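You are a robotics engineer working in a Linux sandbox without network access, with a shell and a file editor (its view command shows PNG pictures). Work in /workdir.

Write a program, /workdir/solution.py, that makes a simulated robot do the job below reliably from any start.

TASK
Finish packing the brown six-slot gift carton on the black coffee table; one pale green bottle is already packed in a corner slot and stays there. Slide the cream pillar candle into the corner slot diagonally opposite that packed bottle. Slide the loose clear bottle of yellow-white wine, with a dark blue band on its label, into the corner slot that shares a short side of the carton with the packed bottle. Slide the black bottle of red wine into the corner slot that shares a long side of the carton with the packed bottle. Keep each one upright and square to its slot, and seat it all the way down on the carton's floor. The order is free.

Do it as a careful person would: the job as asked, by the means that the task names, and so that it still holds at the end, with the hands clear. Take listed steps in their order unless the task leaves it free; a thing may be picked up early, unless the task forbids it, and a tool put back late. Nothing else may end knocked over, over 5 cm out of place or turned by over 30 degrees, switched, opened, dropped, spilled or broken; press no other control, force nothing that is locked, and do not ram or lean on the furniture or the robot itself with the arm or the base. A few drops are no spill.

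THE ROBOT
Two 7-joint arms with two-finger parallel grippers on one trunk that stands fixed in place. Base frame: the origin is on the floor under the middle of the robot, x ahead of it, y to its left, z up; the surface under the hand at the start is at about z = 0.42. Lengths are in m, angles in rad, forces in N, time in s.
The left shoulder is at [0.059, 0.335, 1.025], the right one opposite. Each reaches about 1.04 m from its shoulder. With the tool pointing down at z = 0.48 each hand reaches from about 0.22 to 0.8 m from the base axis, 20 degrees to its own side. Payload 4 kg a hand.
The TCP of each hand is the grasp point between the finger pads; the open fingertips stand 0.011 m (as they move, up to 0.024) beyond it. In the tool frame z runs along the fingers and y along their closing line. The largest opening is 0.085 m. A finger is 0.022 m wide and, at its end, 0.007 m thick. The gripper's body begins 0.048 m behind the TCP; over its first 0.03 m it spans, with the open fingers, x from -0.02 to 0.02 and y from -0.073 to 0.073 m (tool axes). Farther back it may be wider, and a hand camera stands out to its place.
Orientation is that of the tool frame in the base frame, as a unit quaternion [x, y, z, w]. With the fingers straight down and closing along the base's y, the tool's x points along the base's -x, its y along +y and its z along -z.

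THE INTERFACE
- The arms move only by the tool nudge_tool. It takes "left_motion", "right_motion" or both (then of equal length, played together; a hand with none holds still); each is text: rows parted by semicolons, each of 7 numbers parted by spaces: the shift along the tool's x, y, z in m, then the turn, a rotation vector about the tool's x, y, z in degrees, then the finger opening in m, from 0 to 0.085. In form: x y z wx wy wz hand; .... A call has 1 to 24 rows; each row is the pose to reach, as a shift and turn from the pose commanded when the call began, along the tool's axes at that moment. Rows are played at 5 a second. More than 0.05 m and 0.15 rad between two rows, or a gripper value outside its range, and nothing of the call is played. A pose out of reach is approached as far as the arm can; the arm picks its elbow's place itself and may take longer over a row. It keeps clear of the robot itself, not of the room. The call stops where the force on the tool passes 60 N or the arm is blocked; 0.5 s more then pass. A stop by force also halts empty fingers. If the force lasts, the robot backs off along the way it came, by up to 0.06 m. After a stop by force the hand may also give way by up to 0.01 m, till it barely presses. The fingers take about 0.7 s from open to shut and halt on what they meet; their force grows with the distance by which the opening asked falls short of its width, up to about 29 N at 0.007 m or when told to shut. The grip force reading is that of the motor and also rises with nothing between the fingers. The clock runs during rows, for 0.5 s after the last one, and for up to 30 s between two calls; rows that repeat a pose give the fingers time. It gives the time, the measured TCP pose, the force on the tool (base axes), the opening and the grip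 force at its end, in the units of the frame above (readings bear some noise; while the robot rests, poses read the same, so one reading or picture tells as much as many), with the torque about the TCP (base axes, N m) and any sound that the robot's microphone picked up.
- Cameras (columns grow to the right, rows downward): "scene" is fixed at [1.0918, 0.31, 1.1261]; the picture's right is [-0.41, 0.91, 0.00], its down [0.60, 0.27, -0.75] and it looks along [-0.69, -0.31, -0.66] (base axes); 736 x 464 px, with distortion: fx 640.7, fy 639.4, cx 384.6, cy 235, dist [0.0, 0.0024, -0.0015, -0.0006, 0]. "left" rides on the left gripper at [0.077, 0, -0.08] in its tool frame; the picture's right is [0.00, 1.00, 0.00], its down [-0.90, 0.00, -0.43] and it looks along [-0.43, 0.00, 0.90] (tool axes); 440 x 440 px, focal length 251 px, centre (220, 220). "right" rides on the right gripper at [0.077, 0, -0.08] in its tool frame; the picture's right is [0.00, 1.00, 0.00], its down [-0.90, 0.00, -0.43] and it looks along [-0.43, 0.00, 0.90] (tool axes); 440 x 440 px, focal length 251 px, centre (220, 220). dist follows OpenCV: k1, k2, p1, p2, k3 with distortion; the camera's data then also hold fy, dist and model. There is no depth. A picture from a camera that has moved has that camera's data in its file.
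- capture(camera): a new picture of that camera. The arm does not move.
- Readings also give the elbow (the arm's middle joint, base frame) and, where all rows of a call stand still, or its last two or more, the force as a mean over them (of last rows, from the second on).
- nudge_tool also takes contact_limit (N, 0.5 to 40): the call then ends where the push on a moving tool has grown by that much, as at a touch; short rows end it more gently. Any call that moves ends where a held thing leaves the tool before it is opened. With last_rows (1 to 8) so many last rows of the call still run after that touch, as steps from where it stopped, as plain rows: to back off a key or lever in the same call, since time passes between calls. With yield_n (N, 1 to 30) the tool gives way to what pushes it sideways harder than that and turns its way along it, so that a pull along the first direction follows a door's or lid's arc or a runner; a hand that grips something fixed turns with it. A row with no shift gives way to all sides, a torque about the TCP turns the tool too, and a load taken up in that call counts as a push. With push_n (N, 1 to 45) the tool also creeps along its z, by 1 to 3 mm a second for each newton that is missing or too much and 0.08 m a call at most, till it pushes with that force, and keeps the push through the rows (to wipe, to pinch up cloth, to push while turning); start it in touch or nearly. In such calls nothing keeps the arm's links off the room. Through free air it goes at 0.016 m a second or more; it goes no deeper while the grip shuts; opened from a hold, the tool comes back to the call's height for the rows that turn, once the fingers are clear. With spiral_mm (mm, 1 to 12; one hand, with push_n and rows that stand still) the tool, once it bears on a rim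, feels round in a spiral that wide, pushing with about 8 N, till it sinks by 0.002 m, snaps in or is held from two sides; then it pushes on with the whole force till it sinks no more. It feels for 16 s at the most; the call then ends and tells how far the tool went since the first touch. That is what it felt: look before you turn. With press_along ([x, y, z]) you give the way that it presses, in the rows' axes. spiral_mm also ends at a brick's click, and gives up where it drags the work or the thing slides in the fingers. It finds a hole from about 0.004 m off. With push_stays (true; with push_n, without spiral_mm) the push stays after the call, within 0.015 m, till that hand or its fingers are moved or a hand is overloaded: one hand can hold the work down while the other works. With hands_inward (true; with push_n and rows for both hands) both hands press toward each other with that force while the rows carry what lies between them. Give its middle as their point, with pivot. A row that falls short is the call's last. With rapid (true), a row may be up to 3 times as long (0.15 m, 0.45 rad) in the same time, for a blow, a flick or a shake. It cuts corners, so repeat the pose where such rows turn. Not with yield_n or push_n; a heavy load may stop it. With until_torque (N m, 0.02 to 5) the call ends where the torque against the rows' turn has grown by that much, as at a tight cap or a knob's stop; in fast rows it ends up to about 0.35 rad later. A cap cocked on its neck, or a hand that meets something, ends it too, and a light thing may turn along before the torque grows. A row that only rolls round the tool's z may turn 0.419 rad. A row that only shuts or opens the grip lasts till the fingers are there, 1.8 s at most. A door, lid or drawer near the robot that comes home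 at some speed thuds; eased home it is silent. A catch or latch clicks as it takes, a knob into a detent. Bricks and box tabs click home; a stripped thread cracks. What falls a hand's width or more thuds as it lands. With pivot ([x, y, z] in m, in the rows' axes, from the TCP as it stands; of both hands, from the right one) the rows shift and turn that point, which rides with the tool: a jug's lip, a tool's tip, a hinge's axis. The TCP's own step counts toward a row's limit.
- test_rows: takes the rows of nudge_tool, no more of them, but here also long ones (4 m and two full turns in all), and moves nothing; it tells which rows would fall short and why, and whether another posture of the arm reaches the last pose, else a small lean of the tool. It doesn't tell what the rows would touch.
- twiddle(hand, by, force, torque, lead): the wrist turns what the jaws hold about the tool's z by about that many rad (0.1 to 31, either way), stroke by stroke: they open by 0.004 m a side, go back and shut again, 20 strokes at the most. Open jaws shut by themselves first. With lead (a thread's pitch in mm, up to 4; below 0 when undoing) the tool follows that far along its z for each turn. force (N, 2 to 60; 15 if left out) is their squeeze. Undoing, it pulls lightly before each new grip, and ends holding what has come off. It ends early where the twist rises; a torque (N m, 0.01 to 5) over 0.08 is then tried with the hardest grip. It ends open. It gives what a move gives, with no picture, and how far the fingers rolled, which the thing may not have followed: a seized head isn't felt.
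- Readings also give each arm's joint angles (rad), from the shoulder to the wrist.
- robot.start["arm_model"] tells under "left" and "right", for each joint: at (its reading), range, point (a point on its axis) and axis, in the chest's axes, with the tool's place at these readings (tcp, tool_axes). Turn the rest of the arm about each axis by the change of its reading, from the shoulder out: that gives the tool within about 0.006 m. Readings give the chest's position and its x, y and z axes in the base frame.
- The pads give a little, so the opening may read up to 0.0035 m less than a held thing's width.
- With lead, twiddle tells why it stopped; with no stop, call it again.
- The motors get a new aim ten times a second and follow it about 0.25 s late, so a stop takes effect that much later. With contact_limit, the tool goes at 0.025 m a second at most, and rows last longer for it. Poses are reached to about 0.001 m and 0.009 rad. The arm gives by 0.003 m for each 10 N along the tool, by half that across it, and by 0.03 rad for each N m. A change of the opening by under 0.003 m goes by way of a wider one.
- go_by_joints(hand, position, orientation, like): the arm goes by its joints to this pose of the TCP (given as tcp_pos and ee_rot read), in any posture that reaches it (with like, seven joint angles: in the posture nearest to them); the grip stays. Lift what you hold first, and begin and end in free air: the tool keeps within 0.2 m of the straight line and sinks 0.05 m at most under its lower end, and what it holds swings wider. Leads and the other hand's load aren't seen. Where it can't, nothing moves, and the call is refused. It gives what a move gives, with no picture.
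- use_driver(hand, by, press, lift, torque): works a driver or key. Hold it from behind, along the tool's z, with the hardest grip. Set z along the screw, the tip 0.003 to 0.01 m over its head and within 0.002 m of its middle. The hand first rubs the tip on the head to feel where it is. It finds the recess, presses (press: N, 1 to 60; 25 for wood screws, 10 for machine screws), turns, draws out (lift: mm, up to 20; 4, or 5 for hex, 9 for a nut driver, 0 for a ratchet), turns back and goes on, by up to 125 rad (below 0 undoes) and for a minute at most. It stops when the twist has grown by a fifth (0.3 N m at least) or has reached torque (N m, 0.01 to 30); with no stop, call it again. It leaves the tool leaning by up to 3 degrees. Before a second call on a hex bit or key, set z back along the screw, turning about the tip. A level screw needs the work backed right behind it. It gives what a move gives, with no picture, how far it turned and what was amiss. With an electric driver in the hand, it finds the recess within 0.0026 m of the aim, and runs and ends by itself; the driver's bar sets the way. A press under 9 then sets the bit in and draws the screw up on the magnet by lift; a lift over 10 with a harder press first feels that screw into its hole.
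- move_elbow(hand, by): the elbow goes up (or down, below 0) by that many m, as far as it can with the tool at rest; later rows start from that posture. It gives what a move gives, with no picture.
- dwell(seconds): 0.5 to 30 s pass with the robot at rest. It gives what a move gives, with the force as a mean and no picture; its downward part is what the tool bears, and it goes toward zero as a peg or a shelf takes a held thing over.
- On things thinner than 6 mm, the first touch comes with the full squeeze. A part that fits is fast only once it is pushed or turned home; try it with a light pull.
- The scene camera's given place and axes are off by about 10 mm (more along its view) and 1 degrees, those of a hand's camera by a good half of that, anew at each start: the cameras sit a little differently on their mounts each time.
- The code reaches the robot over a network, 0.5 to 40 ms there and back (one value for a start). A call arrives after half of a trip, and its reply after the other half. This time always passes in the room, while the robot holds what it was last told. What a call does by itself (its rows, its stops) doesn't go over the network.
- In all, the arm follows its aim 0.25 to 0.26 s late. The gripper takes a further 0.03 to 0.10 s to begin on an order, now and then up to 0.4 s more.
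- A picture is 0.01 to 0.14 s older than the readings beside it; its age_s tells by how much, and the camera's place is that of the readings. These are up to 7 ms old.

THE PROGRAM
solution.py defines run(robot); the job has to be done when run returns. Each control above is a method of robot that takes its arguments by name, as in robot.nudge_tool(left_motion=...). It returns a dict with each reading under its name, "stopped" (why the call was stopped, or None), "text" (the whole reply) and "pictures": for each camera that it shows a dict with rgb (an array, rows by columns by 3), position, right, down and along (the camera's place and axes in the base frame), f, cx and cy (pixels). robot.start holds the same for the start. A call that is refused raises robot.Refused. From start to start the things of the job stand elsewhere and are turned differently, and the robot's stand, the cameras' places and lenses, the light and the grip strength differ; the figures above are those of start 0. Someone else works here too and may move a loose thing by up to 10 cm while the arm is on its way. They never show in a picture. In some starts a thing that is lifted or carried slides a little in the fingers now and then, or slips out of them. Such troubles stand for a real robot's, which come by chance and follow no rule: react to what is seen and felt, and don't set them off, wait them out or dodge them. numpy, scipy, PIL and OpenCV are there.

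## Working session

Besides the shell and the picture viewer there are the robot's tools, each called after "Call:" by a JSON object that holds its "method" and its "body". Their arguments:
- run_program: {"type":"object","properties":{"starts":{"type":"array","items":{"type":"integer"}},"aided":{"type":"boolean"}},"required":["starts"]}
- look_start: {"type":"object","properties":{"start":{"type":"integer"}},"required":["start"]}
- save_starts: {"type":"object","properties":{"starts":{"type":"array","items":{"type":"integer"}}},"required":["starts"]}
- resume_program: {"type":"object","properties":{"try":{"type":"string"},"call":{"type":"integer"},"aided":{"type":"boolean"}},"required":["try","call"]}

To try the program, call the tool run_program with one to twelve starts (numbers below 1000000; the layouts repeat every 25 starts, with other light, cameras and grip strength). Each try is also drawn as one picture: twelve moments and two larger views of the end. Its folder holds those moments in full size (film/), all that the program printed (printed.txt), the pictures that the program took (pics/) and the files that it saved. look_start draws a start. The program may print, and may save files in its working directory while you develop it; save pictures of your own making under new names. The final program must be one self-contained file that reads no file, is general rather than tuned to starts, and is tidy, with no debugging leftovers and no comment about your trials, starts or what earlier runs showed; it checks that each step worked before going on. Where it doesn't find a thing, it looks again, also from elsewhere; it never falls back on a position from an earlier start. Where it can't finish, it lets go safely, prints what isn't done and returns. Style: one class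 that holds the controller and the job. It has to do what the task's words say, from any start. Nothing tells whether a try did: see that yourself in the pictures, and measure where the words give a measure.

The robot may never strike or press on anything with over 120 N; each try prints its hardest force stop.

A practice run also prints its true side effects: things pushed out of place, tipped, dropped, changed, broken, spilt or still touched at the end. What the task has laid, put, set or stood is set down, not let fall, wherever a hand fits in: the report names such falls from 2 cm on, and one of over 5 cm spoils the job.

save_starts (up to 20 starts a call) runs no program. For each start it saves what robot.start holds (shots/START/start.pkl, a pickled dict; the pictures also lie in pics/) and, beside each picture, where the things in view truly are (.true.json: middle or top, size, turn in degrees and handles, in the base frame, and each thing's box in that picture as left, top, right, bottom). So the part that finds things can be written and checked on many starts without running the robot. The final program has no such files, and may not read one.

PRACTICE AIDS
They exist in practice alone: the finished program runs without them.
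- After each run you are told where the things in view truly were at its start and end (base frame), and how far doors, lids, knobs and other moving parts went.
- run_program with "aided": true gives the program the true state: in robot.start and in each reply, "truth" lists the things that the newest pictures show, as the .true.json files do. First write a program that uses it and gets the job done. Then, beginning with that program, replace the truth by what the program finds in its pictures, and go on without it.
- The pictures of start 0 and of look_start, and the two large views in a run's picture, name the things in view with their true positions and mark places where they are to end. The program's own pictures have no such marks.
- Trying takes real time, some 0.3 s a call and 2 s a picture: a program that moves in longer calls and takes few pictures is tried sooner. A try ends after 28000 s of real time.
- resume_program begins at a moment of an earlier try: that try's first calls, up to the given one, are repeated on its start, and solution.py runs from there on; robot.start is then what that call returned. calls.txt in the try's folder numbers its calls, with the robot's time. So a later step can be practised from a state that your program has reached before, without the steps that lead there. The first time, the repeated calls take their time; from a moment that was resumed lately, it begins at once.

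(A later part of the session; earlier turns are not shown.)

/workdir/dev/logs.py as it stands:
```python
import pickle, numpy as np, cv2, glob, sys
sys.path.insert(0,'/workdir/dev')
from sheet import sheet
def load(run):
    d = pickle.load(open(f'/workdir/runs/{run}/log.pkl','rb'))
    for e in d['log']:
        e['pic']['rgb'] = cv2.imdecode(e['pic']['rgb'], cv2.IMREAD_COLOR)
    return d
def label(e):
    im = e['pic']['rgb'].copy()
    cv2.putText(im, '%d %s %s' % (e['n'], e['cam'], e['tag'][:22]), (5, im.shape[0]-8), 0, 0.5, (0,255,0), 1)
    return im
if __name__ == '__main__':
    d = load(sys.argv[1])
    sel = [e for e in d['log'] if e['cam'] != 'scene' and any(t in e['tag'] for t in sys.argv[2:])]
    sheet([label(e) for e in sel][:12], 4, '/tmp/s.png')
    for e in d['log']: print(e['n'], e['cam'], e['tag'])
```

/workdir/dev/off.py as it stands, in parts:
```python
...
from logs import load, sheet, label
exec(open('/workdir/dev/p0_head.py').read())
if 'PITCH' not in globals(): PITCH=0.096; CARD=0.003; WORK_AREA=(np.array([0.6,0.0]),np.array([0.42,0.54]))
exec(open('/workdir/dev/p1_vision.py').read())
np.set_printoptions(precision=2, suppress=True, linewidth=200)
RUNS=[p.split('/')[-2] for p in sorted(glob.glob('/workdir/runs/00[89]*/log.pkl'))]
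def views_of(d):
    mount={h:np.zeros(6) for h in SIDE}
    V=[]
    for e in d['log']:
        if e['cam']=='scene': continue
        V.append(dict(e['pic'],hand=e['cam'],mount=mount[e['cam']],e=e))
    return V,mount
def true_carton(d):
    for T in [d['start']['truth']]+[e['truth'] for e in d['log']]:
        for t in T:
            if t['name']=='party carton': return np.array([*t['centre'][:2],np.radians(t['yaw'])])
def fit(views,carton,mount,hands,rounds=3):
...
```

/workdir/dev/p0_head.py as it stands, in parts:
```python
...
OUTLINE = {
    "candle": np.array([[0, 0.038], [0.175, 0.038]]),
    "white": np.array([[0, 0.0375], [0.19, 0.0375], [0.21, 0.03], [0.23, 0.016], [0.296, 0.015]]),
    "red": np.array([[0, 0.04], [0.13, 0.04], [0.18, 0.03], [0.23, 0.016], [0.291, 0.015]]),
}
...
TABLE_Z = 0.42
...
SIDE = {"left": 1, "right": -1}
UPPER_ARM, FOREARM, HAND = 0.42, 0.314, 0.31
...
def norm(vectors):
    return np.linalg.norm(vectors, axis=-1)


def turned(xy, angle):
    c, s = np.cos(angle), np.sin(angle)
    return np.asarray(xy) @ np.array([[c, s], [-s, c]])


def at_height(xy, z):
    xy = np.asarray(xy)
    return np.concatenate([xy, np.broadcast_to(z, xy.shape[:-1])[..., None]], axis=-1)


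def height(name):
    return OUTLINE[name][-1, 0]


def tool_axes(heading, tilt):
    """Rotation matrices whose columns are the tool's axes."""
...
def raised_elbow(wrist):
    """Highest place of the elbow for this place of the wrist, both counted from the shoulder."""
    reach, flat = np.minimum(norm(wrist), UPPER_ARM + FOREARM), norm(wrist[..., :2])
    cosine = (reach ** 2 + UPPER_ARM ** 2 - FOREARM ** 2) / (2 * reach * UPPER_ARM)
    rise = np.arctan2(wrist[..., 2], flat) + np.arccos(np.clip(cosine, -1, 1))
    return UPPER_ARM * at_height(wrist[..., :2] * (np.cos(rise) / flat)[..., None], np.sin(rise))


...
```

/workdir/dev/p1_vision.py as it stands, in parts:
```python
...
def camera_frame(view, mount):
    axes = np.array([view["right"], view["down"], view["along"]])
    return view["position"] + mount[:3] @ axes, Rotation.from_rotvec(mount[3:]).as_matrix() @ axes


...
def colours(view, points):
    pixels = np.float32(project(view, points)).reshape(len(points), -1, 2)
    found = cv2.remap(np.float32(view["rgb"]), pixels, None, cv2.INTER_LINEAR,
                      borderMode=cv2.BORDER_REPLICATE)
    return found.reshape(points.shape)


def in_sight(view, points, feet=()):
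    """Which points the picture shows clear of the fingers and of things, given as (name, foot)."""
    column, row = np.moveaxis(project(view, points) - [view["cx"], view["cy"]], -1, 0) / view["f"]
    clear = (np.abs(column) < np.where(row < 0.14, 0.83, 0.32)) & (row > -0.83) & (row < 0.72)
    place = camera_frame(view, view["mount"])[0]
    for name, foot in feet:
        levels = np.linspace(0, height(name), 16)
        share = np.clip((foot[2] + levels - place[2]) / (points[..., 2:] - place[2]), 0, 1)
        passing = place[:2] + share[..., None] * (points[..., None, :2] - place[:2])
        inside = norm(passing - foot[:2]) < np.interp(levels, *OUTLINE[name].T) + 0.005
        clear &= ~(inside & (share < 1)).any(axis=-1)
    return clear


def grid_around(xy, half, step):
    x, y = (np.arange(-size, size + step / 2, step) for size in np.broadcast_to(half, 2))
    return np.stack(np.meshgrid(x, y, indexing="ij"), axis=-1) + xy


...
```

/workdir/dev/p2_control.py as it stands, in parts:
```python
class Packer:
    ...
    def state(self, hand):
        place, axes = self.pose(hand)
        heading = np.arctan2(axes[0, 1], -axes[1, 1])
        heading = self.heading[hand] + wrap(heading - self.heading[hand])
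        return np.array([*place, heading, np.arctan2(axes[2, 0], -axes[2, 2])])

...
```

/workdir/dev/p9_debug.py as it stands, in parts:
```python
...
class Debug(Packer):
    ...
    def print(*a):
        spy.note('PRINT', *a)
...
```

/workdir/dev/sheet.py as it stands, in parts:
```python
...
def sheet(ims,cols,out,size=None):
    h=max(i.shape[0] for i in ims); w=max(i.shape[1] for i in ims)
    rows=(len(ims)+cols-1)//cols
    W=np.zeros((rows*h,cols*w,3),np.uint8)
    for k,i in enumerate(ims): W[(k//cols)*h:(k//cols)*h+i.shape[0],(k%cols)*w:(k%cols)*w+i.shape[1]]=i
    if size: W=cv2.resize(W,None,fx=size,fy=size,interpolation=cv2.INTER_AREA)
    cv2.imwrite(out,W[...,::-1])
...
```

```bash
cd /workdir && python - <<'EOF'
s=open('dev/off.py').read()
s=s.replace("""        V.append(dict(e['pic'],hand=e['cam'],mount=mount[e['cam']],e=e))""","""        rd=e['reading']; h=e['cam']; R=Rotation.from_quat(rd[h+'_ee_rot']).as_matrix()
        V.append(dict(e['pic'],hand=e['cam'],mount=mount[e['cam']],e=e,position=rd[h+'_tcp_pos']+R@[0.077,0,-0.08]))""")
s+='''
def prepared(run):
    """views with calibrated mounts and the true feet of all things"""
    d=load(run); V,mount=views_of(d); T=true_carton(d); f='/tmp/cal_%s.pkl'%run
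    if not os.path.exists(f):
        c,r=fit(V[:12],T,mount,list(SIDE)); pickle.dump((c,mount),open(f,'wb'))
    c,m=pickle.load(open(f,'rb'))
    for h in m: mount[h][:]=m[h]
    S={'packed':np.array([T[0]-0.048,T[1]-0.096,0.424])}
    def upd(tr):
        for t in tr or []:
            k={'pillar candle':'candle','red wine bottle':'red','white wine bottle':'white'}.get(t['name'])
            if k=='white' and norm(np.array(t['centre'][:2])-S['packed'][:2])<0.02: k='packed'
            if k: S[k]=np.array([*t['centre'][:2],t['foot_top_z'][0]])
    upd(d['start']['truth'])
    for e in d['log']:
        if 'calibrate' in e['tag']: upd(e['truth'])
    for e in d['log']:
        upd(e['truth']); e['feet']=dict(S)
    return d,V,c,T
'''
open('dev/off.py','w').write(s)
EOF
cat > /tmp/t6.py <<'EOF'
exec(open('/workdir/dev/off.py').read())
rows={n:[] for n in ('red','white','candle')}
for run in RUNS:
    d,V,c,T=prepared(run); print(run,(c-T)*[1000,1000,57.3])
    for name in rows:
        W=[v for v in V[:3]+V[6:9]]
        X=[v for v in V[12:] if v['e']['leg']['name']==name][:10]
        ims=[]
        for v in W+X:
            f=v['e']['feet'][name]; half=0.06 if name=='candle' else 0.025
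            top=f+[0,0,height(name)]
            im=np.uint8(colours(v,at_height(grid_around(f[:2],half,half/48),top[2]))).copy()
            if not in_sight(v,top[None])[0]: im[:6]=(255,0,0)
            cv2.circle(im,(48,48),1,(0,0,255),-1)
            ims.append(im)
        rows[name]+=ims+[0*ims[0]]*(16-len(ims))
for n in rows: sheet(rows[n],16,'/tmp/%s.png'%n)
EOF
python /tmp/t6.py
```

```text
008_start0 [-0.09  0.14  0.11]
008_start1 [0.28 0.09 0.03]
008_start3 [ 0.11 -0.04  0.12]
008_start5 [ 0.89 -0.19  0.06]
008_start6 [ 0.41  0.52 -0.02]
008_start7 [ 0.31  0.62 -0.03]
009_start10 [0.92 0.32 0.08]
009_start12 [0.27 0.55 0.01]
009_start14 [0.4  0.17 0.  ]
009_start25 [ 0.42 -0.06 -0.04]
009_start26 [0.64 0.15 0.  ]
009_start36 [ 0.75 -0.25 -0.02]
009_start8 [0.82 0.83 0.04]
009_start9 [ 0.04  0.27 -0.04]
```

View /tmp/white.png

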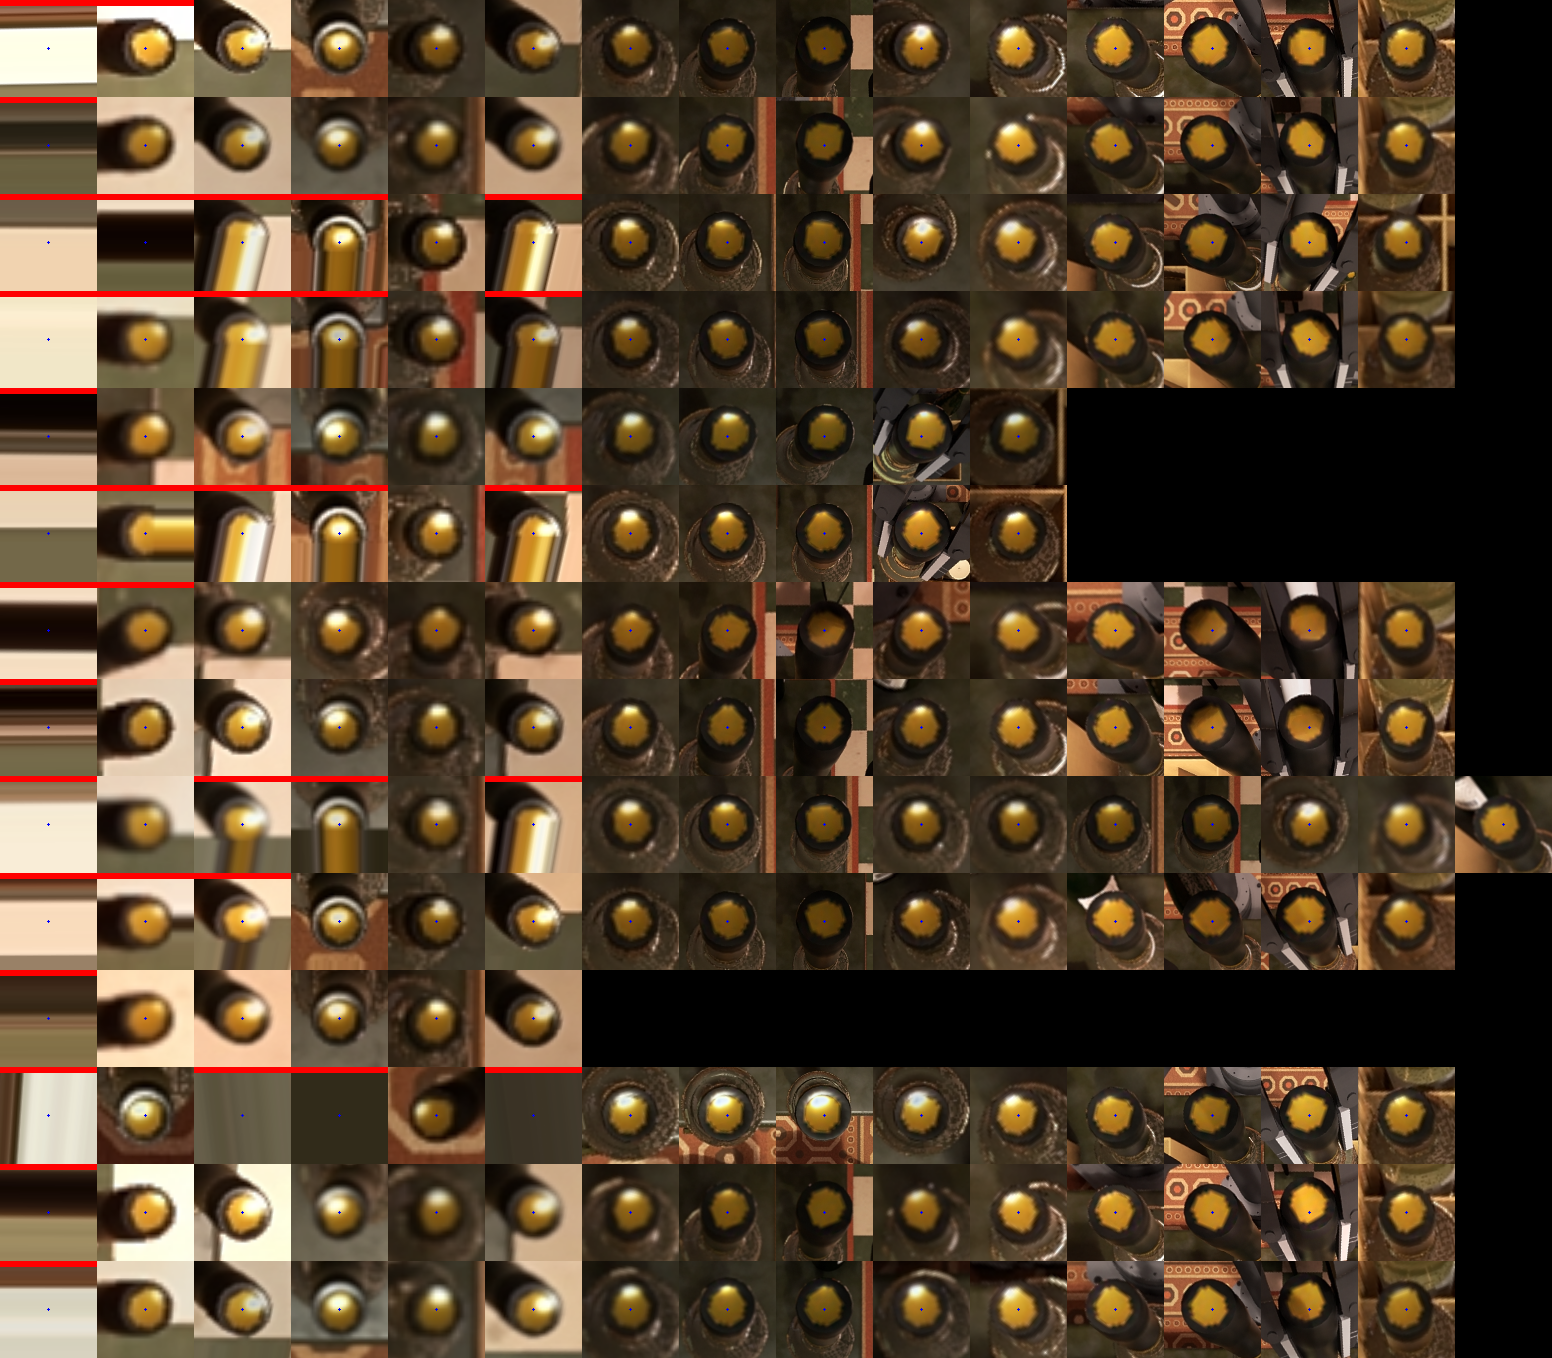

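View /tmp/red.png

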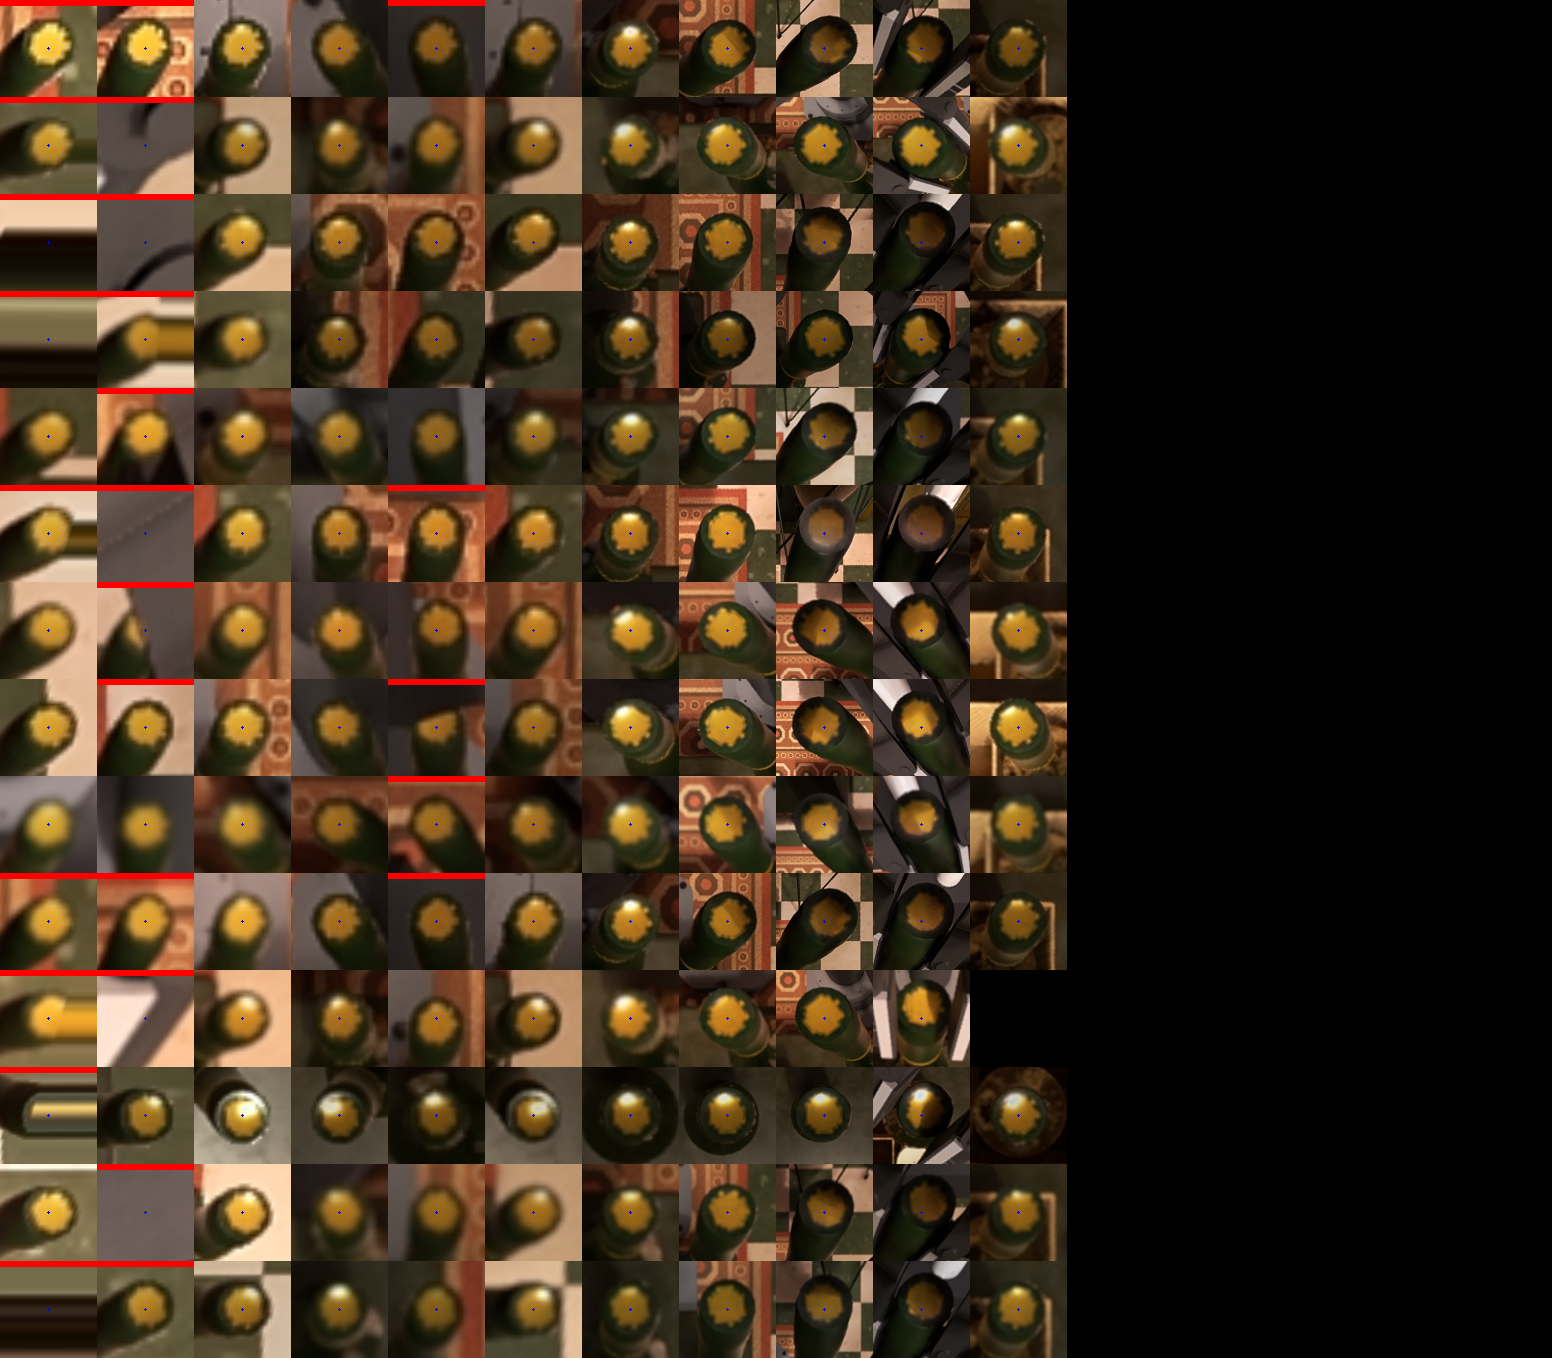

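View /tmp/candle.png

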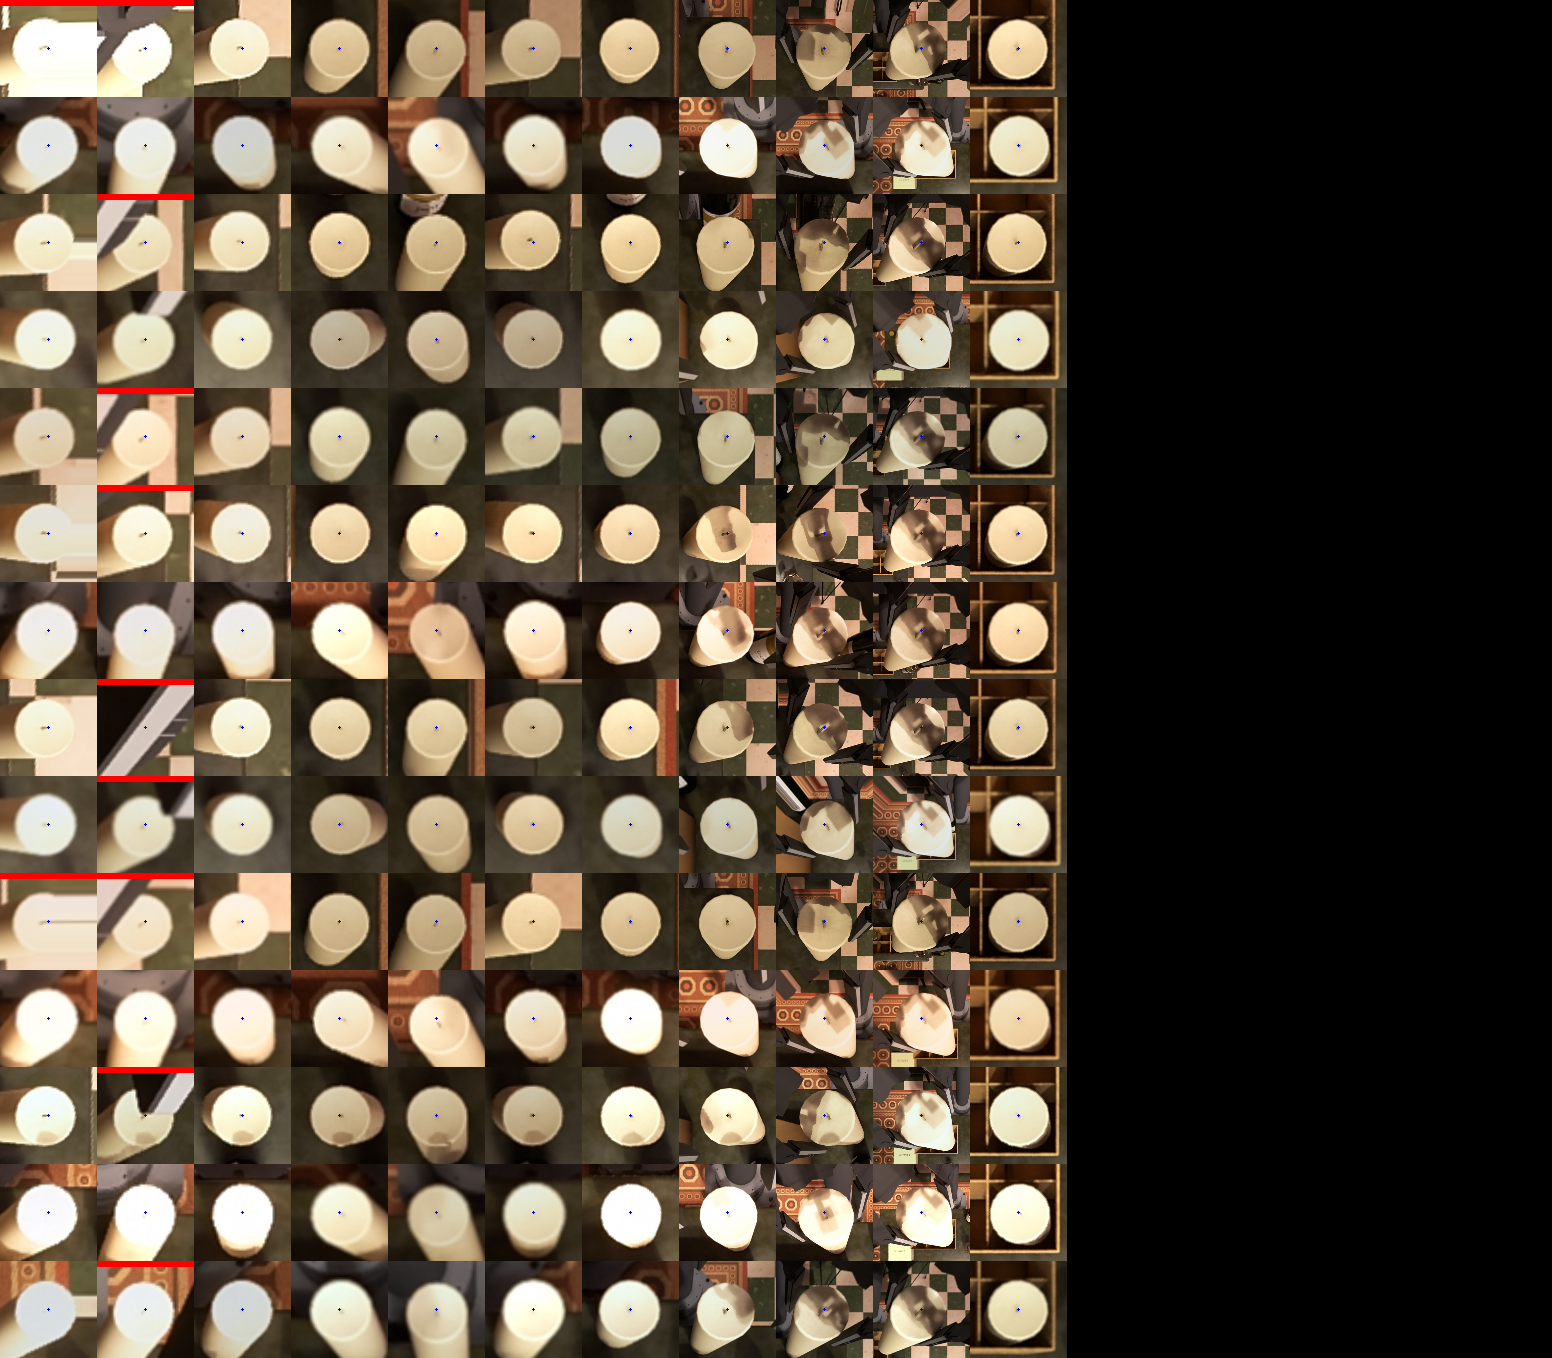

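```bash
cd /workdir && python - <<'EOF'
s=open('dev/p1_vision.py').read()
s=s.replace("(row < 0.72)","(row < 0.62)")
s+='''

def likeness(view, name, tops):
    """How much the picture looks like the thing's top at each of these places, from 0 to 1."""
    angles = np.arange(20) * np.pi / 10
    spokes = np.stack([np.cos(angles), np.sin(angles), 0 * angles], axis=-1)

    def ring(*radii):
        return sum(colours(view, tops[:, None] + radius * spokes) for radius in radii) / len(radii)

    if name == "candle":    # a pale disc; on the camera's side it merges with the wall below it
        inner, outer = ring(0.033, 0.036)[..., 2], ring(0.039, 0.042)[..., 2]
        outline = (tops - view["position"]) @ spokes.T > -OUTLINE[name][0, 1]
        contrast = np.tanh(3 * np.maximum(inner - outer, 0) / (inner + outer + 10))
        red, green, blue = ring(0.02).mean(axis=1).T
        return ((contrast * outline).sum(axis=1) / outline.sum(axis=1)
                * ramp(green, 30, 80) * ramp(blue / (red + 1), 0.42, 0.55))
    # A bottle's top is a gold spot on a dark capsule.
    spot = ring(0.004, 0.008)
    inner, outer = (np.maximum(rgb @ [1, 1, -1.2], 0) for rgb in (spot, ring(0.0112, 0.0132)))
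    contrast = np.tanh(2.5 * (inner - outer) / (inner + outer + 20))
    red, green, blue = np.median(spot, axis=1).T
    return (np.maximum(contrast.mean(axis=1) - 0.5 * contrast.std(axis=1), 0)
            * ramp((green - blue) / (red + 10), 0.15, 0.3))


def find_tops(views, name, xy, half, step):
    """Yield (likeness, place), best first, where the views agree on such a thing standing."""
    grid = grid_around(xy, half, step).reshape(-1, 2)
    tops = at_height(grid, TABLE_Z + height(name))
    total, count = np.zeros((2, len(grid)))
    for view in views:
        seen = np.flatnonzero(in_sight(view, tops))
        for part in np.split(seen, np.arange(8000, len(seen), 8000)) if len(seen) else ():
            total[part] += likeness(view, name, tops[part])
        count[seen] += 1
    scores = total / np.maximum(count, min(len(views), 2))
    while True:
        best = scores.argmax()
        yield scores[best], grid[best]
        scores[norm(grid - grid[best]) < 0.05] = 0
'''
open('dev/p1_vision.py','w').write(s)
s=open('dev/p0_head.py').read()
s=s.replace('''def turned(''','''def ramp(value, low, high):
    return np.clip((value - low) / (high - low), 0, 1)


def turned(''')
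open('dev/p0_head.py','w').write(s)
s=open('dev/p2_control.py').read()
s=s.replace('ramp','easing')
open('dev/p2_control.py','w').write(s)
EOF
cat > /tmp/t7.py <<'EOF'
exec(open('/workdir/dev/off.py').read())
from itertools import islice
for run in RUNS:
    d,V,c,T=prepared(run); W=V[:12] if len(sys.argv)>1 else V[:3]+V[6:9]; F=V[11]['e']['feet']; out=[]
    t=time.time()
    for name,k in (('white',5),('candle',3)):
        for s,xy in islice(find_tops(W,name,*WORK_AREA,0.003),k):
            n=min(F,key=lambda n:norm(F[n][:2]-xy)); e=norm(F[n][:2]-xy)*1000
            out.append('%.2f %s %.0f'%(s,n,e) if e<20 else '%.2f (%.2f %.2f)'%(s,*xy))
        out.append('|')
    print(run,', '.join(out),'%.1fs'%(time.time()-t))
EOF
python /tmp/t7.py
```

```text
008_start0 0.77 red 0, 0.70 packed 3, 0.68 white 3, 0.18 (0.66 -0.16), 0.17 (0.53 -0.04), |, 0.76 candle 2, 0.31 (0.76 -0.43), 0.31 (0.24 -0.08), | 3.7s
008_start1 0.71 white 2, 0.70 packed 2, 0.62 red 3, 0.21 (0.65 -0.15), 0.20 (0.65 -0.08), |, 0.91 candle 2, 0.38 (0.73 -0.46), 0.34 (0.65 0.49), | 2.5s
008_start3 0.68 packed 3, 0.65 red 4, 0.38 white 1, 0.24 (1.01 0.01), 0.18 (0.59 -0.16), |, 0.79 candle 1, 0.36 (0.61 -0.35), 0.30 (0.81 0.25), | 2.4s
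008_start5 0.75 red 2, 0.67 packed 4, 0.50 white 4, 0.20 (0.58 -0.14), 0.19 (0.58 -0.07), |, 0.83 candle 2, 0.36 (0.74 -0.49), 0.31 (0.68 -0.49), | 2.4s
008_start6 0.68 red 2, 0.66 white 2, 0.63 packed 2, 0.18 (0.98 0.01), 0.18 (0.62 -0.16), |, 0.80 candle 3, 0.28 (0.61 -0.32), 0.28 (0.29 0.47), | 2.3s
008_start7 0.75 red 1, 0.65 packed 1, 0.40 white 1, 0.18 (0.39 0.15), 0.18 (0.47 0.02), |, 0.90 candle 1, 0.30 (0.21 -0.11), 0.28 (0.26 -0.08), | 2.3s
009_start10 0.78 white 1, 0.69 packed 3, 0.61 red 1, 0.18 (0.47 -0.13), 0.18 (0.98 -0.05), |, 0.89 candle 2, 0.37 (0.61 -0.39), 0.33 (0.21 -0.09), | 2.4s
009_start12 0.73 white 1, 0.72 packed 2, 0.69 red 2, 0.18 (0.55 -0.15), 0.15 (0.43 -0.17), |, 0.78 candle 1, 0.41 (0.61 -0.47), 0.40 (0.57 -0.43), | 2.5s
009_start14 0.67 white 1, 0.66 red 4, 0.62 packed 3, 0.21 (0.63 -0.12), 0.18 (0.50 -0.15), |, 0.90 candle 1, 0.38 (0.71 -0.51), 0.36 (0.62 0.49), | 2.4s
009_start25 0.72 red 0, 0.68 white 0, 0.67 packed 3, 0.24 (0.72 -0.07), 0.19 (0.72 -0.01), |, 0.78 candle 4, 0.29 (0.74 -0.34), 0.29 (0.68 -0.34), | 2.4s
009_start26 0.68 packed 2, 0.64 white 1, 0.55 red 3, 0.19 (0.65 -0.15), 0.18 (0.65 -0.08), |, 0.84 candle 2, 0.38 (0.74 -0.47), 0.36 (0.65 0.49), | 2.4s
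009_start36 0.69 red 1, 0.67 packed 2, 0.67 white 1, 0.27 (0.66 -0.12), 0.20 (0.59 -0.22), |, 0.94 candle 1, 0.37 (0.78 -0.51), 0.31 (0.83 0.20), | 3.2s
009_start8 0.68 packed 3, 0.66 white 1, 0.60 red 1, 0.19 (0.62 -0.10), 0.19 (0.61 -0.03), |, 0.90 candle 4, 0.34 (0.71 -0.37), 0.33 (0.62 0.50), | 2.6s
009_start9 0.66 white 1, 0.65 packed 4, 0.64 red 3, 0.21 (0.63 -0.14), 0.19 (0.50 -0.08), |, 0.86 candle 2, 0.32 (0.71 -0.33), 0.28 (0.83 -0.00), | 2.6s
```

```bash
cd /workdir && cat > /tmp/cov.py <<'EOF'
exec(open('/workdir/dev/p0_head.py').read())
def vis(state, P):
    A=tool_axes(*state[3:]); c=np.array(state[:3])+A@[0.077,0,-0.08]
    R=np.array([[0,1,0],[-0.903,0,-0.43],[-0.43,0,0.903]])@A.T
    q=(P-c)@R.T; u=q[...,0]/q[...,2]; v=q[...,1]/q[...,2]
    return (abs(u)<np.where(v<0.14,0.83,0.32))&(v>-0.83)&(v<0.62)
X,Y=np.mgrid[0.2:1.0:0.05,-0.5:0.55:0.05]
P=np.stack([X,Y,0*X+0.714],-1)
for L in ([(0.5,0.2,0,0.0),(0.7,0.22,0,0.45),(0.62,0.03,0,0.45),(0.42,0.0,0,0.1)],
          [(0.48,0.17,0,0.0),(0.7,0.17,0,0.5),(0.56,-0.05,0,0.5),(0.4,-0.03,0,0.1)],
          [(0.48,0.17,0,0.0),(0.7,0.2,0,0.45),(0.62,0.0,-0.3,0.45),(0.4,-0.03,0,0.1)]):
  n=0
  for side in (1,-1):
    for x,y,h,t in L:
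        st=[x,y*side,1.1,h*side,t]
        n=n+vis(st,P)
        w=np.array(st[:3])-HAND*tool_axes(*st[3:])[:,2]-[0.059,0.335*side,1.025]
        if side==1: print(round(norm(w),3), raised_elbow(w).round(2))
  print('     ',' '.join('%3d'%round(100*y) for y in Y[0]))
  for x,r in zip(X[:,0],n): print('%.2f '%x,' '.join('%3d'%k for k in r))
EOF
python /tmp/cov.py
```

```text
0.601 [ 0.14 -0.04  0.39]
0.628 [ 0.2  -0.05  0.37]
0.632 [ 0.17 -0.12  0.36]
0.607 [ 0.11 -0.11  0.39]
      -50 -45 -40 -35 -30 -25 -20 -15 -10  -5   0   5  10  15  20  25  30  35  40  45  50
0.20    0   0   0   1   1   1   1   3   3   3   2   3   3   3   1   1   1   1   0   0   0
0.25    0   0   2   3   3   3   3   3   3   3   2   3   3   3   3   3   3   3   2   0   0
0.30    1   1   3   3   3   3   4   4   4   4   4   4   4   4   4   3   3   3   3   1   1
0.35    1   1   3   3   3   3   4   4   4   4   4   4   4   4   4   3   3   3   3   1   1
0.40    1   1   1   3   3   3   4   5   6   6   6   6   6   5   4   3   3   3   1   1   1
0.45    1   1   1   4   4   4   4   6   7   6   6   6   7   6   4   4   4   4   1   1   1
0.50    1   1   1   4   4   4   4   6   7   6   6   6   7   6   4   4   4   4   1   1   1
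0.55    1   1   1   4   4   4   4   6   7   6   6   6   7   6   4   4   4   4   1   1   1
0.60    1   1   2   4   6   6   6   6   7   6   6   6   7   6   6   6   6   4   2   1   1
0.65    1   1   2   4   6   6   6   6   7   6   6   6   7   6   6   6   6   4   2   1   1
0.70    1   1   2   3   3   3   3   4   4   4   4   4   4   4   3   3   3   3   2   1   1
0.75    1   1   2   3   3   3   3   4   4   4   4   4   4   4   3   3   3   3   2   1   1
0.80    1   1   2   3   3   3   3   4   4   4   4   4   4   4   3   3   3   3   2   1   1
0.85    1   1   2   3   3   3   3   4   4   4   4   4   4   4   3   3   3   3   2   1   1
0.90    1   1   2   3   3   3   3   4   4   4   4   4   4   4   3   3   3   3   2   1   1
0.95    1   1   2   3   3   3   3   4   4   4   4   4   4   4   3   3   3   3   2   1   1
0.594 [ 0.13 -0.05  0.4 ]
0.625 [ 0.2  -0.07  0.37]
0.627 [ 0.14 -0.15  0.36]
0.614 [ 0.11 -0.13  0.39]
      -50 -45 -40 -35 -30 -25 -20 -15 -10  -5   0   5  10  15  20  25  30  35  40  45  50
0.20    0   0   0   1   1   1   2   2   3   3   4   3   3   2   2   1   1   1   0   0   0
0.25    1   2   3   3   3   4   4   4   4   4   4   4   4   4   4   4   3   3   3   2   1
0.30    1   1   2   3   3   4   4   4   4   4   4   4   4   4   4   4   3   3   2   1   1
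0.35    1   1   2   3   3   4   5   5   6   6   6   6   6   5   5   4   3   3   2   1   1
0.40    1   1   2   3   3   3   5   5   6   6   6   6   6   5   5   3   3   3   2   1   1
0.45    1   1   2   2   3   3   5   5   6   6   6   6   6   5   5   3   3   2   2   1   1
0.50    1   1   1   2   4   4   5   6   7   7   6   7   7   6   5   4   4   2   1   1   1
0.55    1   2   2   4   6   6   6   7   7   7   6   7   7   7   6   6   6   4   2   2   1
0.60    1   2   2   4   6   6   6   7   7   7   6   7   7   7   6   6   6   4   2   2   1
0.65    0   2   2   3   4   4   4   4   5   5   4   5   5   4   4   4   4   3   2   2   0
0.70    1   2   2   3   3   3   4   4   4   4   4   4   4   4   4   3   3   3   2   2   1
0.75    1   2   2   3   3   3   4   4   4   4   4   4   4   4   4   3   3   3   2   2   1
0.80    1   2   2   3   3   3   4   4   4   4   4   4   4   4   4   3   3   3   2   2   1
0.85    1   2   2   3   3   3   4   4   4   4   4   4   4   4   4   3   3   3   2   2   1
0.90    1   2   2   3   3   3   4   4   4   4   4   4   4   4   4   3   3   3   2   2   1
0.95    1   2   2   3   3   3   4   4   4   4   4   4   4   4   4   3   3   3   2   2   1
0.594 [ 0.13 -0.05  0.4 ]
0.632 [ 0.2  -0.05  0.36]
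0.632 [ 0.17 -0.12  0.36]
0.614 [ 0.11 -0.13  0.39]
      -50 -45 -40 -35 -30 -25 -20 -15 -10  -5   0   5  10  15  20  25  30  35  40  45  50
0.20    0   0   0   1   1   1   2   2   3   3   4   3   3   2   2   1   1   1   0   0   0
0.25    1   2   3   3   3   4   4   4   4   4   4   4   4   4   4   4   3   3   3   2   1
0.30    1   1   2   3   3   4   4   4   4   4   4   4   4   4   4   4   3   3   2   1   1
0.35    1   1   2   3   3   4   4   4   4   5   6   5   4   4   4   4   3   3   2   1   1
0.40    1   1   2   3   3   3   4   5   5   6   6   6   5   5   4   3   3   3   2   1   1
0.45    1   1   2   3   4   4   6   6   7   7   6   7   7   6   6   4   4   3   2   1   1
0.50    1   1   1   4   5   4   5   6   7   7   6   7   7   6   5   4   5   4   1   1   1
0.55    1   1   2   4   5   5   5   7   7   7   6   7   7   7   5   5   5   4   2   1   1
0.60    1   1   2   4   5   5   5   7   7   7   6   7   7   7   5   5   5   4   2   1   1
0.65    0   1   2   3   3   3   4   4   5   5   4   5   5   4   4   3   3   3   2   1   0
0.70    1   2   2   3   3   3   4   4   4   4   4   4   4   4   4   3   3   3   2   2   1
0.75    1   2   2   3   3   3   4   4   4   4   4   4   4   4   4   3   3   3   2   2   1
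0.80    1   2   2   3   3   3   4   4   4   4   4   4   4   4   4   3   3   3   2   2   1
0.85    1   2   2   3   3   3   4   4   4   4   4   4   4   4   4   3   3   3   2   2   1
0.90    2   2   2   2   3   3   4   4   4   4   4   4   4   4   4   3   3   2   2   2   2
0.95    1   1   2   2   3   3   4   4   4   4   4   4   4   4   4   3   3   2   2   1   1
```

```bash
cd /workdir && cat >> dev/p1_vision.py <<'EOF'


def best_top(views, name, tops):
    """Likeness and place of the best match among closely spaced places for the thing's top."""
    scores = np.mean([likeness(view, name, tops) for view in views], axis=0)
    near = norm(tops - tops[scores.argmax()]) < 0.006
    weights = near * np.maximum(scores - 0.7 * scores.max(), 1e-9)
    return scores.max(), weights @ tops / weights.sum()
EOF
cat > /tmp/t8.py <<'EOF'
exec(open('/workdir/dev/off.py').read())
from collections import defaultdict
St=defaultdict(list)
for run in RUNS:
    d,V,c,T=prepared(run); prev=None
    for v in V[12:]:
        e=v['e']; name=e['leg']['name']; f=e['feet'][name]; top=f+[0,0,height(name)]; tag=e['tag']
        if tag==prev=='pinpoint<pick': tag='at'
        prev=e['tag']
        if tag=='insert':
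            h=v['hand']; held=e['held'][h]; rd=e['reading']; R=Rotation.from_quat(rd[h+'_ee_rot']).as_matrix(); hd=np.arctan2(R[0,1],-R[1,1])
            p=np.array(rd[h+'_tcp_pos']); xy=p[:2]+turned(held['offset'],hd); z0=p[2]-held['hang']+height(name)
            tops=at_height(np.tile(xy,(120,1)),z0+0.005-np.arange(120)*0.0005)
            s,t=best_top([v],name,tops); sc=likeness(v,name,tops)
            St[name,tag].append((s,(t[2]-top[2])*1000,sc[abs(tops[:,2]-top[2])>0.012].max(),run,e['n'],round(np.degrees(held['tilt']))))
            continue
        G=grid_around(f[:2]+[0.0033,-0.0042],0.015,0.001).reshape(-1,2)
        s,t=best_top([v],name,at_height(G,top[2]))
        G=grid_around(f[:2],0.11,0.003).reshape(-1,2); G=G[np.min([norm(G-g[:2]) for k,g in e['feet'].items() if (k=='candle')==(name=='candle')],0)>0.012]; G=at_height(G,top[2]); G=G[in_sight(v,G)]
        St[name,tag].append((s,norm(t-top)*1000,likeness(v,name,G).max(),run,e['n'],0))
for k in sorted(St):
    A=np.array([x[:3] for x in St[k]]); print(k,len(A),'score min %.2f med %.2f'%(A[:,0].min(),np.median(A[:,0])),St[k][A[:,0].argmin()][3:],'err med %.1f max %.1f'%(np.median(abs(A[:,1])),abs(A[:,1]).max()),St[k][abs(A[:,1]).argmax()][3:],'false med %.2f max %.2f'%(np.median(A[:,2]),A[:,2].max()))
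for k in St:
    if k[1]=='insert': print(k,[('%.2f %.1f %.2f t%d'%(*x[:3],x[5])) for x in St[k]])
EOF
python /tmp/t8.py
```

```text
('candle', 'at') 14 score min 0.45 med 0.62 ('008_start7', 37, 0) err med 7.5 max 11.6 ('009_start26', 38, 0) false med 0.54 max 0.71
('candle', 'insert') 14 score min 0.49 med 0.55 ('008_start7', 42, 0) err med 7.8 max 10.5 ('008_start0', 42, 10) false med 0.50 max 0.70
('candle', 'pinpoint') 14 score min 0.96 med 0.98 ('009_start26', 57, 0) err med 1.3 max 2.5 ('009_start10', 56, 0) false med 0.56 max 0.69
('candle', 'pinpoint<pick') 14 score min 0.61 med 0.93 ('008_start7', 35, 0) err med 4.5 max 6.1 ('008_start7', 35, 0) false med 0.46 max 0.67
('candle', 'unchanged<pick') 14 score min 0.93 med 0.97 ('008_start5', 31, 0) err med 1.1 max 1.8 ('009_start10', 30, 0) false med 0.41 max 0.50
('red', '') 1 score min 0.81 med 0.81 ('009_start36', 140, 0) err med 1.0 max 1.0 ('009_start36', 140, 0) false med 0.40 max 0.40
('red', 'at') 14 score min 0.72 med 0.89 ('008_start7', 93, 0) err med 1.9 max 3.8 ('008_start7', 93, 0) false med 0.24 max 0.35
('red', 'insert') 14 score min 0.47 med 0.87 ('009_start36', 131, 40) err med 2.0 max 21.1 ('009_start26', 70, 20) false med 0.18 max 0.84
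('red', 'pinpoint') 12 score min 0.82 med 0.85 ('009_start14', 154, 0) err med 1.2 max 2.3 ('008_start3', 83, 0) false med 0.40 max 0.43
('red', 'pinpoint<pick') 14 score min 0.85 med 0.87 ('009_start10', 63, 0) err med 1.2 max 1.8 ('009_start36', 123, 0) false med 0.23 max 0.41
('red', 'unchanged<pick') 14 score min 0.79 med 0.83 ('009_start26', 59, 0) err med 1.0 max 2.2 ('009_start36', 119, 0) false med 0.24 max 0.38
('white', '') 1 score min 0.87 med 0.87 ('009_start14', 73, 0) err med 1.4 max 1.4 ('009_start14', 73, 0) false med 0.13 max 0.13
('white', 'at') 25 score min 0.85 med 0.93 ('009_start36', 72, 0) err med 1.7 max 2.9 ('008_start6', 37, 0) false med 0.26 max 0.47
('white', 'insert') 13 score min 0.88 med 0.94 ('008_start6', 42, 30) err med 2.3 max 3.6 ('009_start9', 94, 10) false med 0.00 max 0.40
('white', 'pinpoint') 24 score min 0.83 med 0.88 ('009_start36', 86, 0) err med 1.3 max 2.3 ('008_start3', 135, 0) false med 0.34 max 0.41
('white', 'pinpoint<pick') 25 score min 0.88 med 0.91 ('009_start36', 70, 0) err med 1.4 max 2.8 ('009_start36', 70, 0) false med 0.29 max 0.56
('white', 'unchanged<pick') 25 score min 0.85 med 0.87 ('009_start8', 87, 0) err med 1.6 max 2.2 ('008_start3', 86, 0) false med 0.27 max 0.38
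('candle', 'insert') ['0.52 -10.5 0.51 t10', '0.68 -8.4 0.61 t10', '0.56 -3.1 0.44 t0', '0.89 -7.7 0.70 t20', '0.54 -4.1 0.43 t0', '0.49 -7.5 0.44 t0', '0.51 -7.9 0.43 t0', '0.52 -2.9 0.47 t0', '0.70 -10.3 0.65 t10', '0.52 -10.1 0.50 t10', '0.70 -7.7 0.56 t10', '0.67 -10.3 0.63 t10', '0.71 -8.4 0.55 t10', '0.52 -3.9 0.46 t0']
('red', 'insert') ['0.90 4.1 0.11 t0', '0.91 3.2 0.16 t20', '0.76 2.4 0.22 t0', '0.92 0.9 0.19 t20', '0.83 1.8 0.07 t0', '0.65 1.9 0.24 t-10', '0.93 1.7 0.23 t0', '0.93 1.9 0.09 t0', '0.90 0.7 0.03 t0', '0.89 2.2 0.07 t0', '0.84 21.1 0.84 t20', '0.47 -14.5 0.47 t40', '0.85 2.7 0.22 t0', '0.86 1.6 0.11 t0']
('white', 'insert') ['0.96 1.9 0.00 t10', '0.95 2.8 0.00 t10', '0.93 1.8 0.00 t20', '0.95 0.4 0.00 t10', '0.88 3.1 0.33 t30', '0.94 2.1 0.40 t30', '0.93 2.3 0.03 t0', '0.93 1.1 0.00 t0', '0.95 2.8 0.00 t10', '0.94 3.4 0.00 t20', '0.94 2.2 0.00 t20', '0.96 2.8 0.00 t10', '0.94 3.6 0.00 t10']
```

```bash
cd /workdir && cat > /tmp/t9.py <<'EOF'
exec(open('/workdir/dev/off.py').read())
from collections import defaultdict
St=defaultdict(list); ims=[]; E=[]
for run in RUNS:
    d,V,c,T=prepared(run); prev=None
    for v in V[12:]:
        e=v['e']; name=e['leg']['name']; f=e['feet'][name]; top=f+[0,0,height(name)]; tag=e['tag']
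        if tag==prev=='pinpoint<pick': tag='at'
        prev=e['tag']
        if tag=='insert': continue
        G=grid_around(f[:2]+[0.0033,-0.0042],0.015,0.001).reshape(-1,2)
        s,t=best_top([v],name,at_height(G,top[2]))
        pl=camera_frame(v,v['mount'])[0]; sl=(top-pl)[:2]/(pl-top)[2]
        St[name].append((*sl,*(t-top)[:2]*1000))
        if name=='candle' and tag in('at','pinpoint<pick'):
            im=np.uint8(colours(v,at_height(grid_around(f[:2],0.055,0.0004),top[2]))).copy()
            cv2.circle(im,(137,137),95,(0,0,255),1); cv2.circle(im,tuple(int(round(x)) for x in ((t-top)[1::-1]/0.0004+137.5)),95,(0,255,0),1); ims.append(im)
for n in St:
    A=np.array(St[n]); M=np.zeros((2*len(A),3)); M[:,0]=A[:,:2].ravel(); M[::2,1]=1; M[1::2,2]=1
    x=np.linalg.lstsq(M,A[:,2:].ravel(),rcond=None)[0]; print(n,'dz,bx,by',x,'rms',np.std(A[:,2:].ravel()-M@x))
sheet(ims[:18],6,'/tmp/s.png')
EOF
python /tmp/t9.py
```

```text
candle dz,bx,by [-6.59  0.2   0.32] rms 1.7344187211157303
red dz,bx,by [ 0.84 -0.69 -0.39] rms 0.6211552972030181
white dz,bx,by [ 0.27 -1.08 -0.55] rms 0.7353616331230151
```

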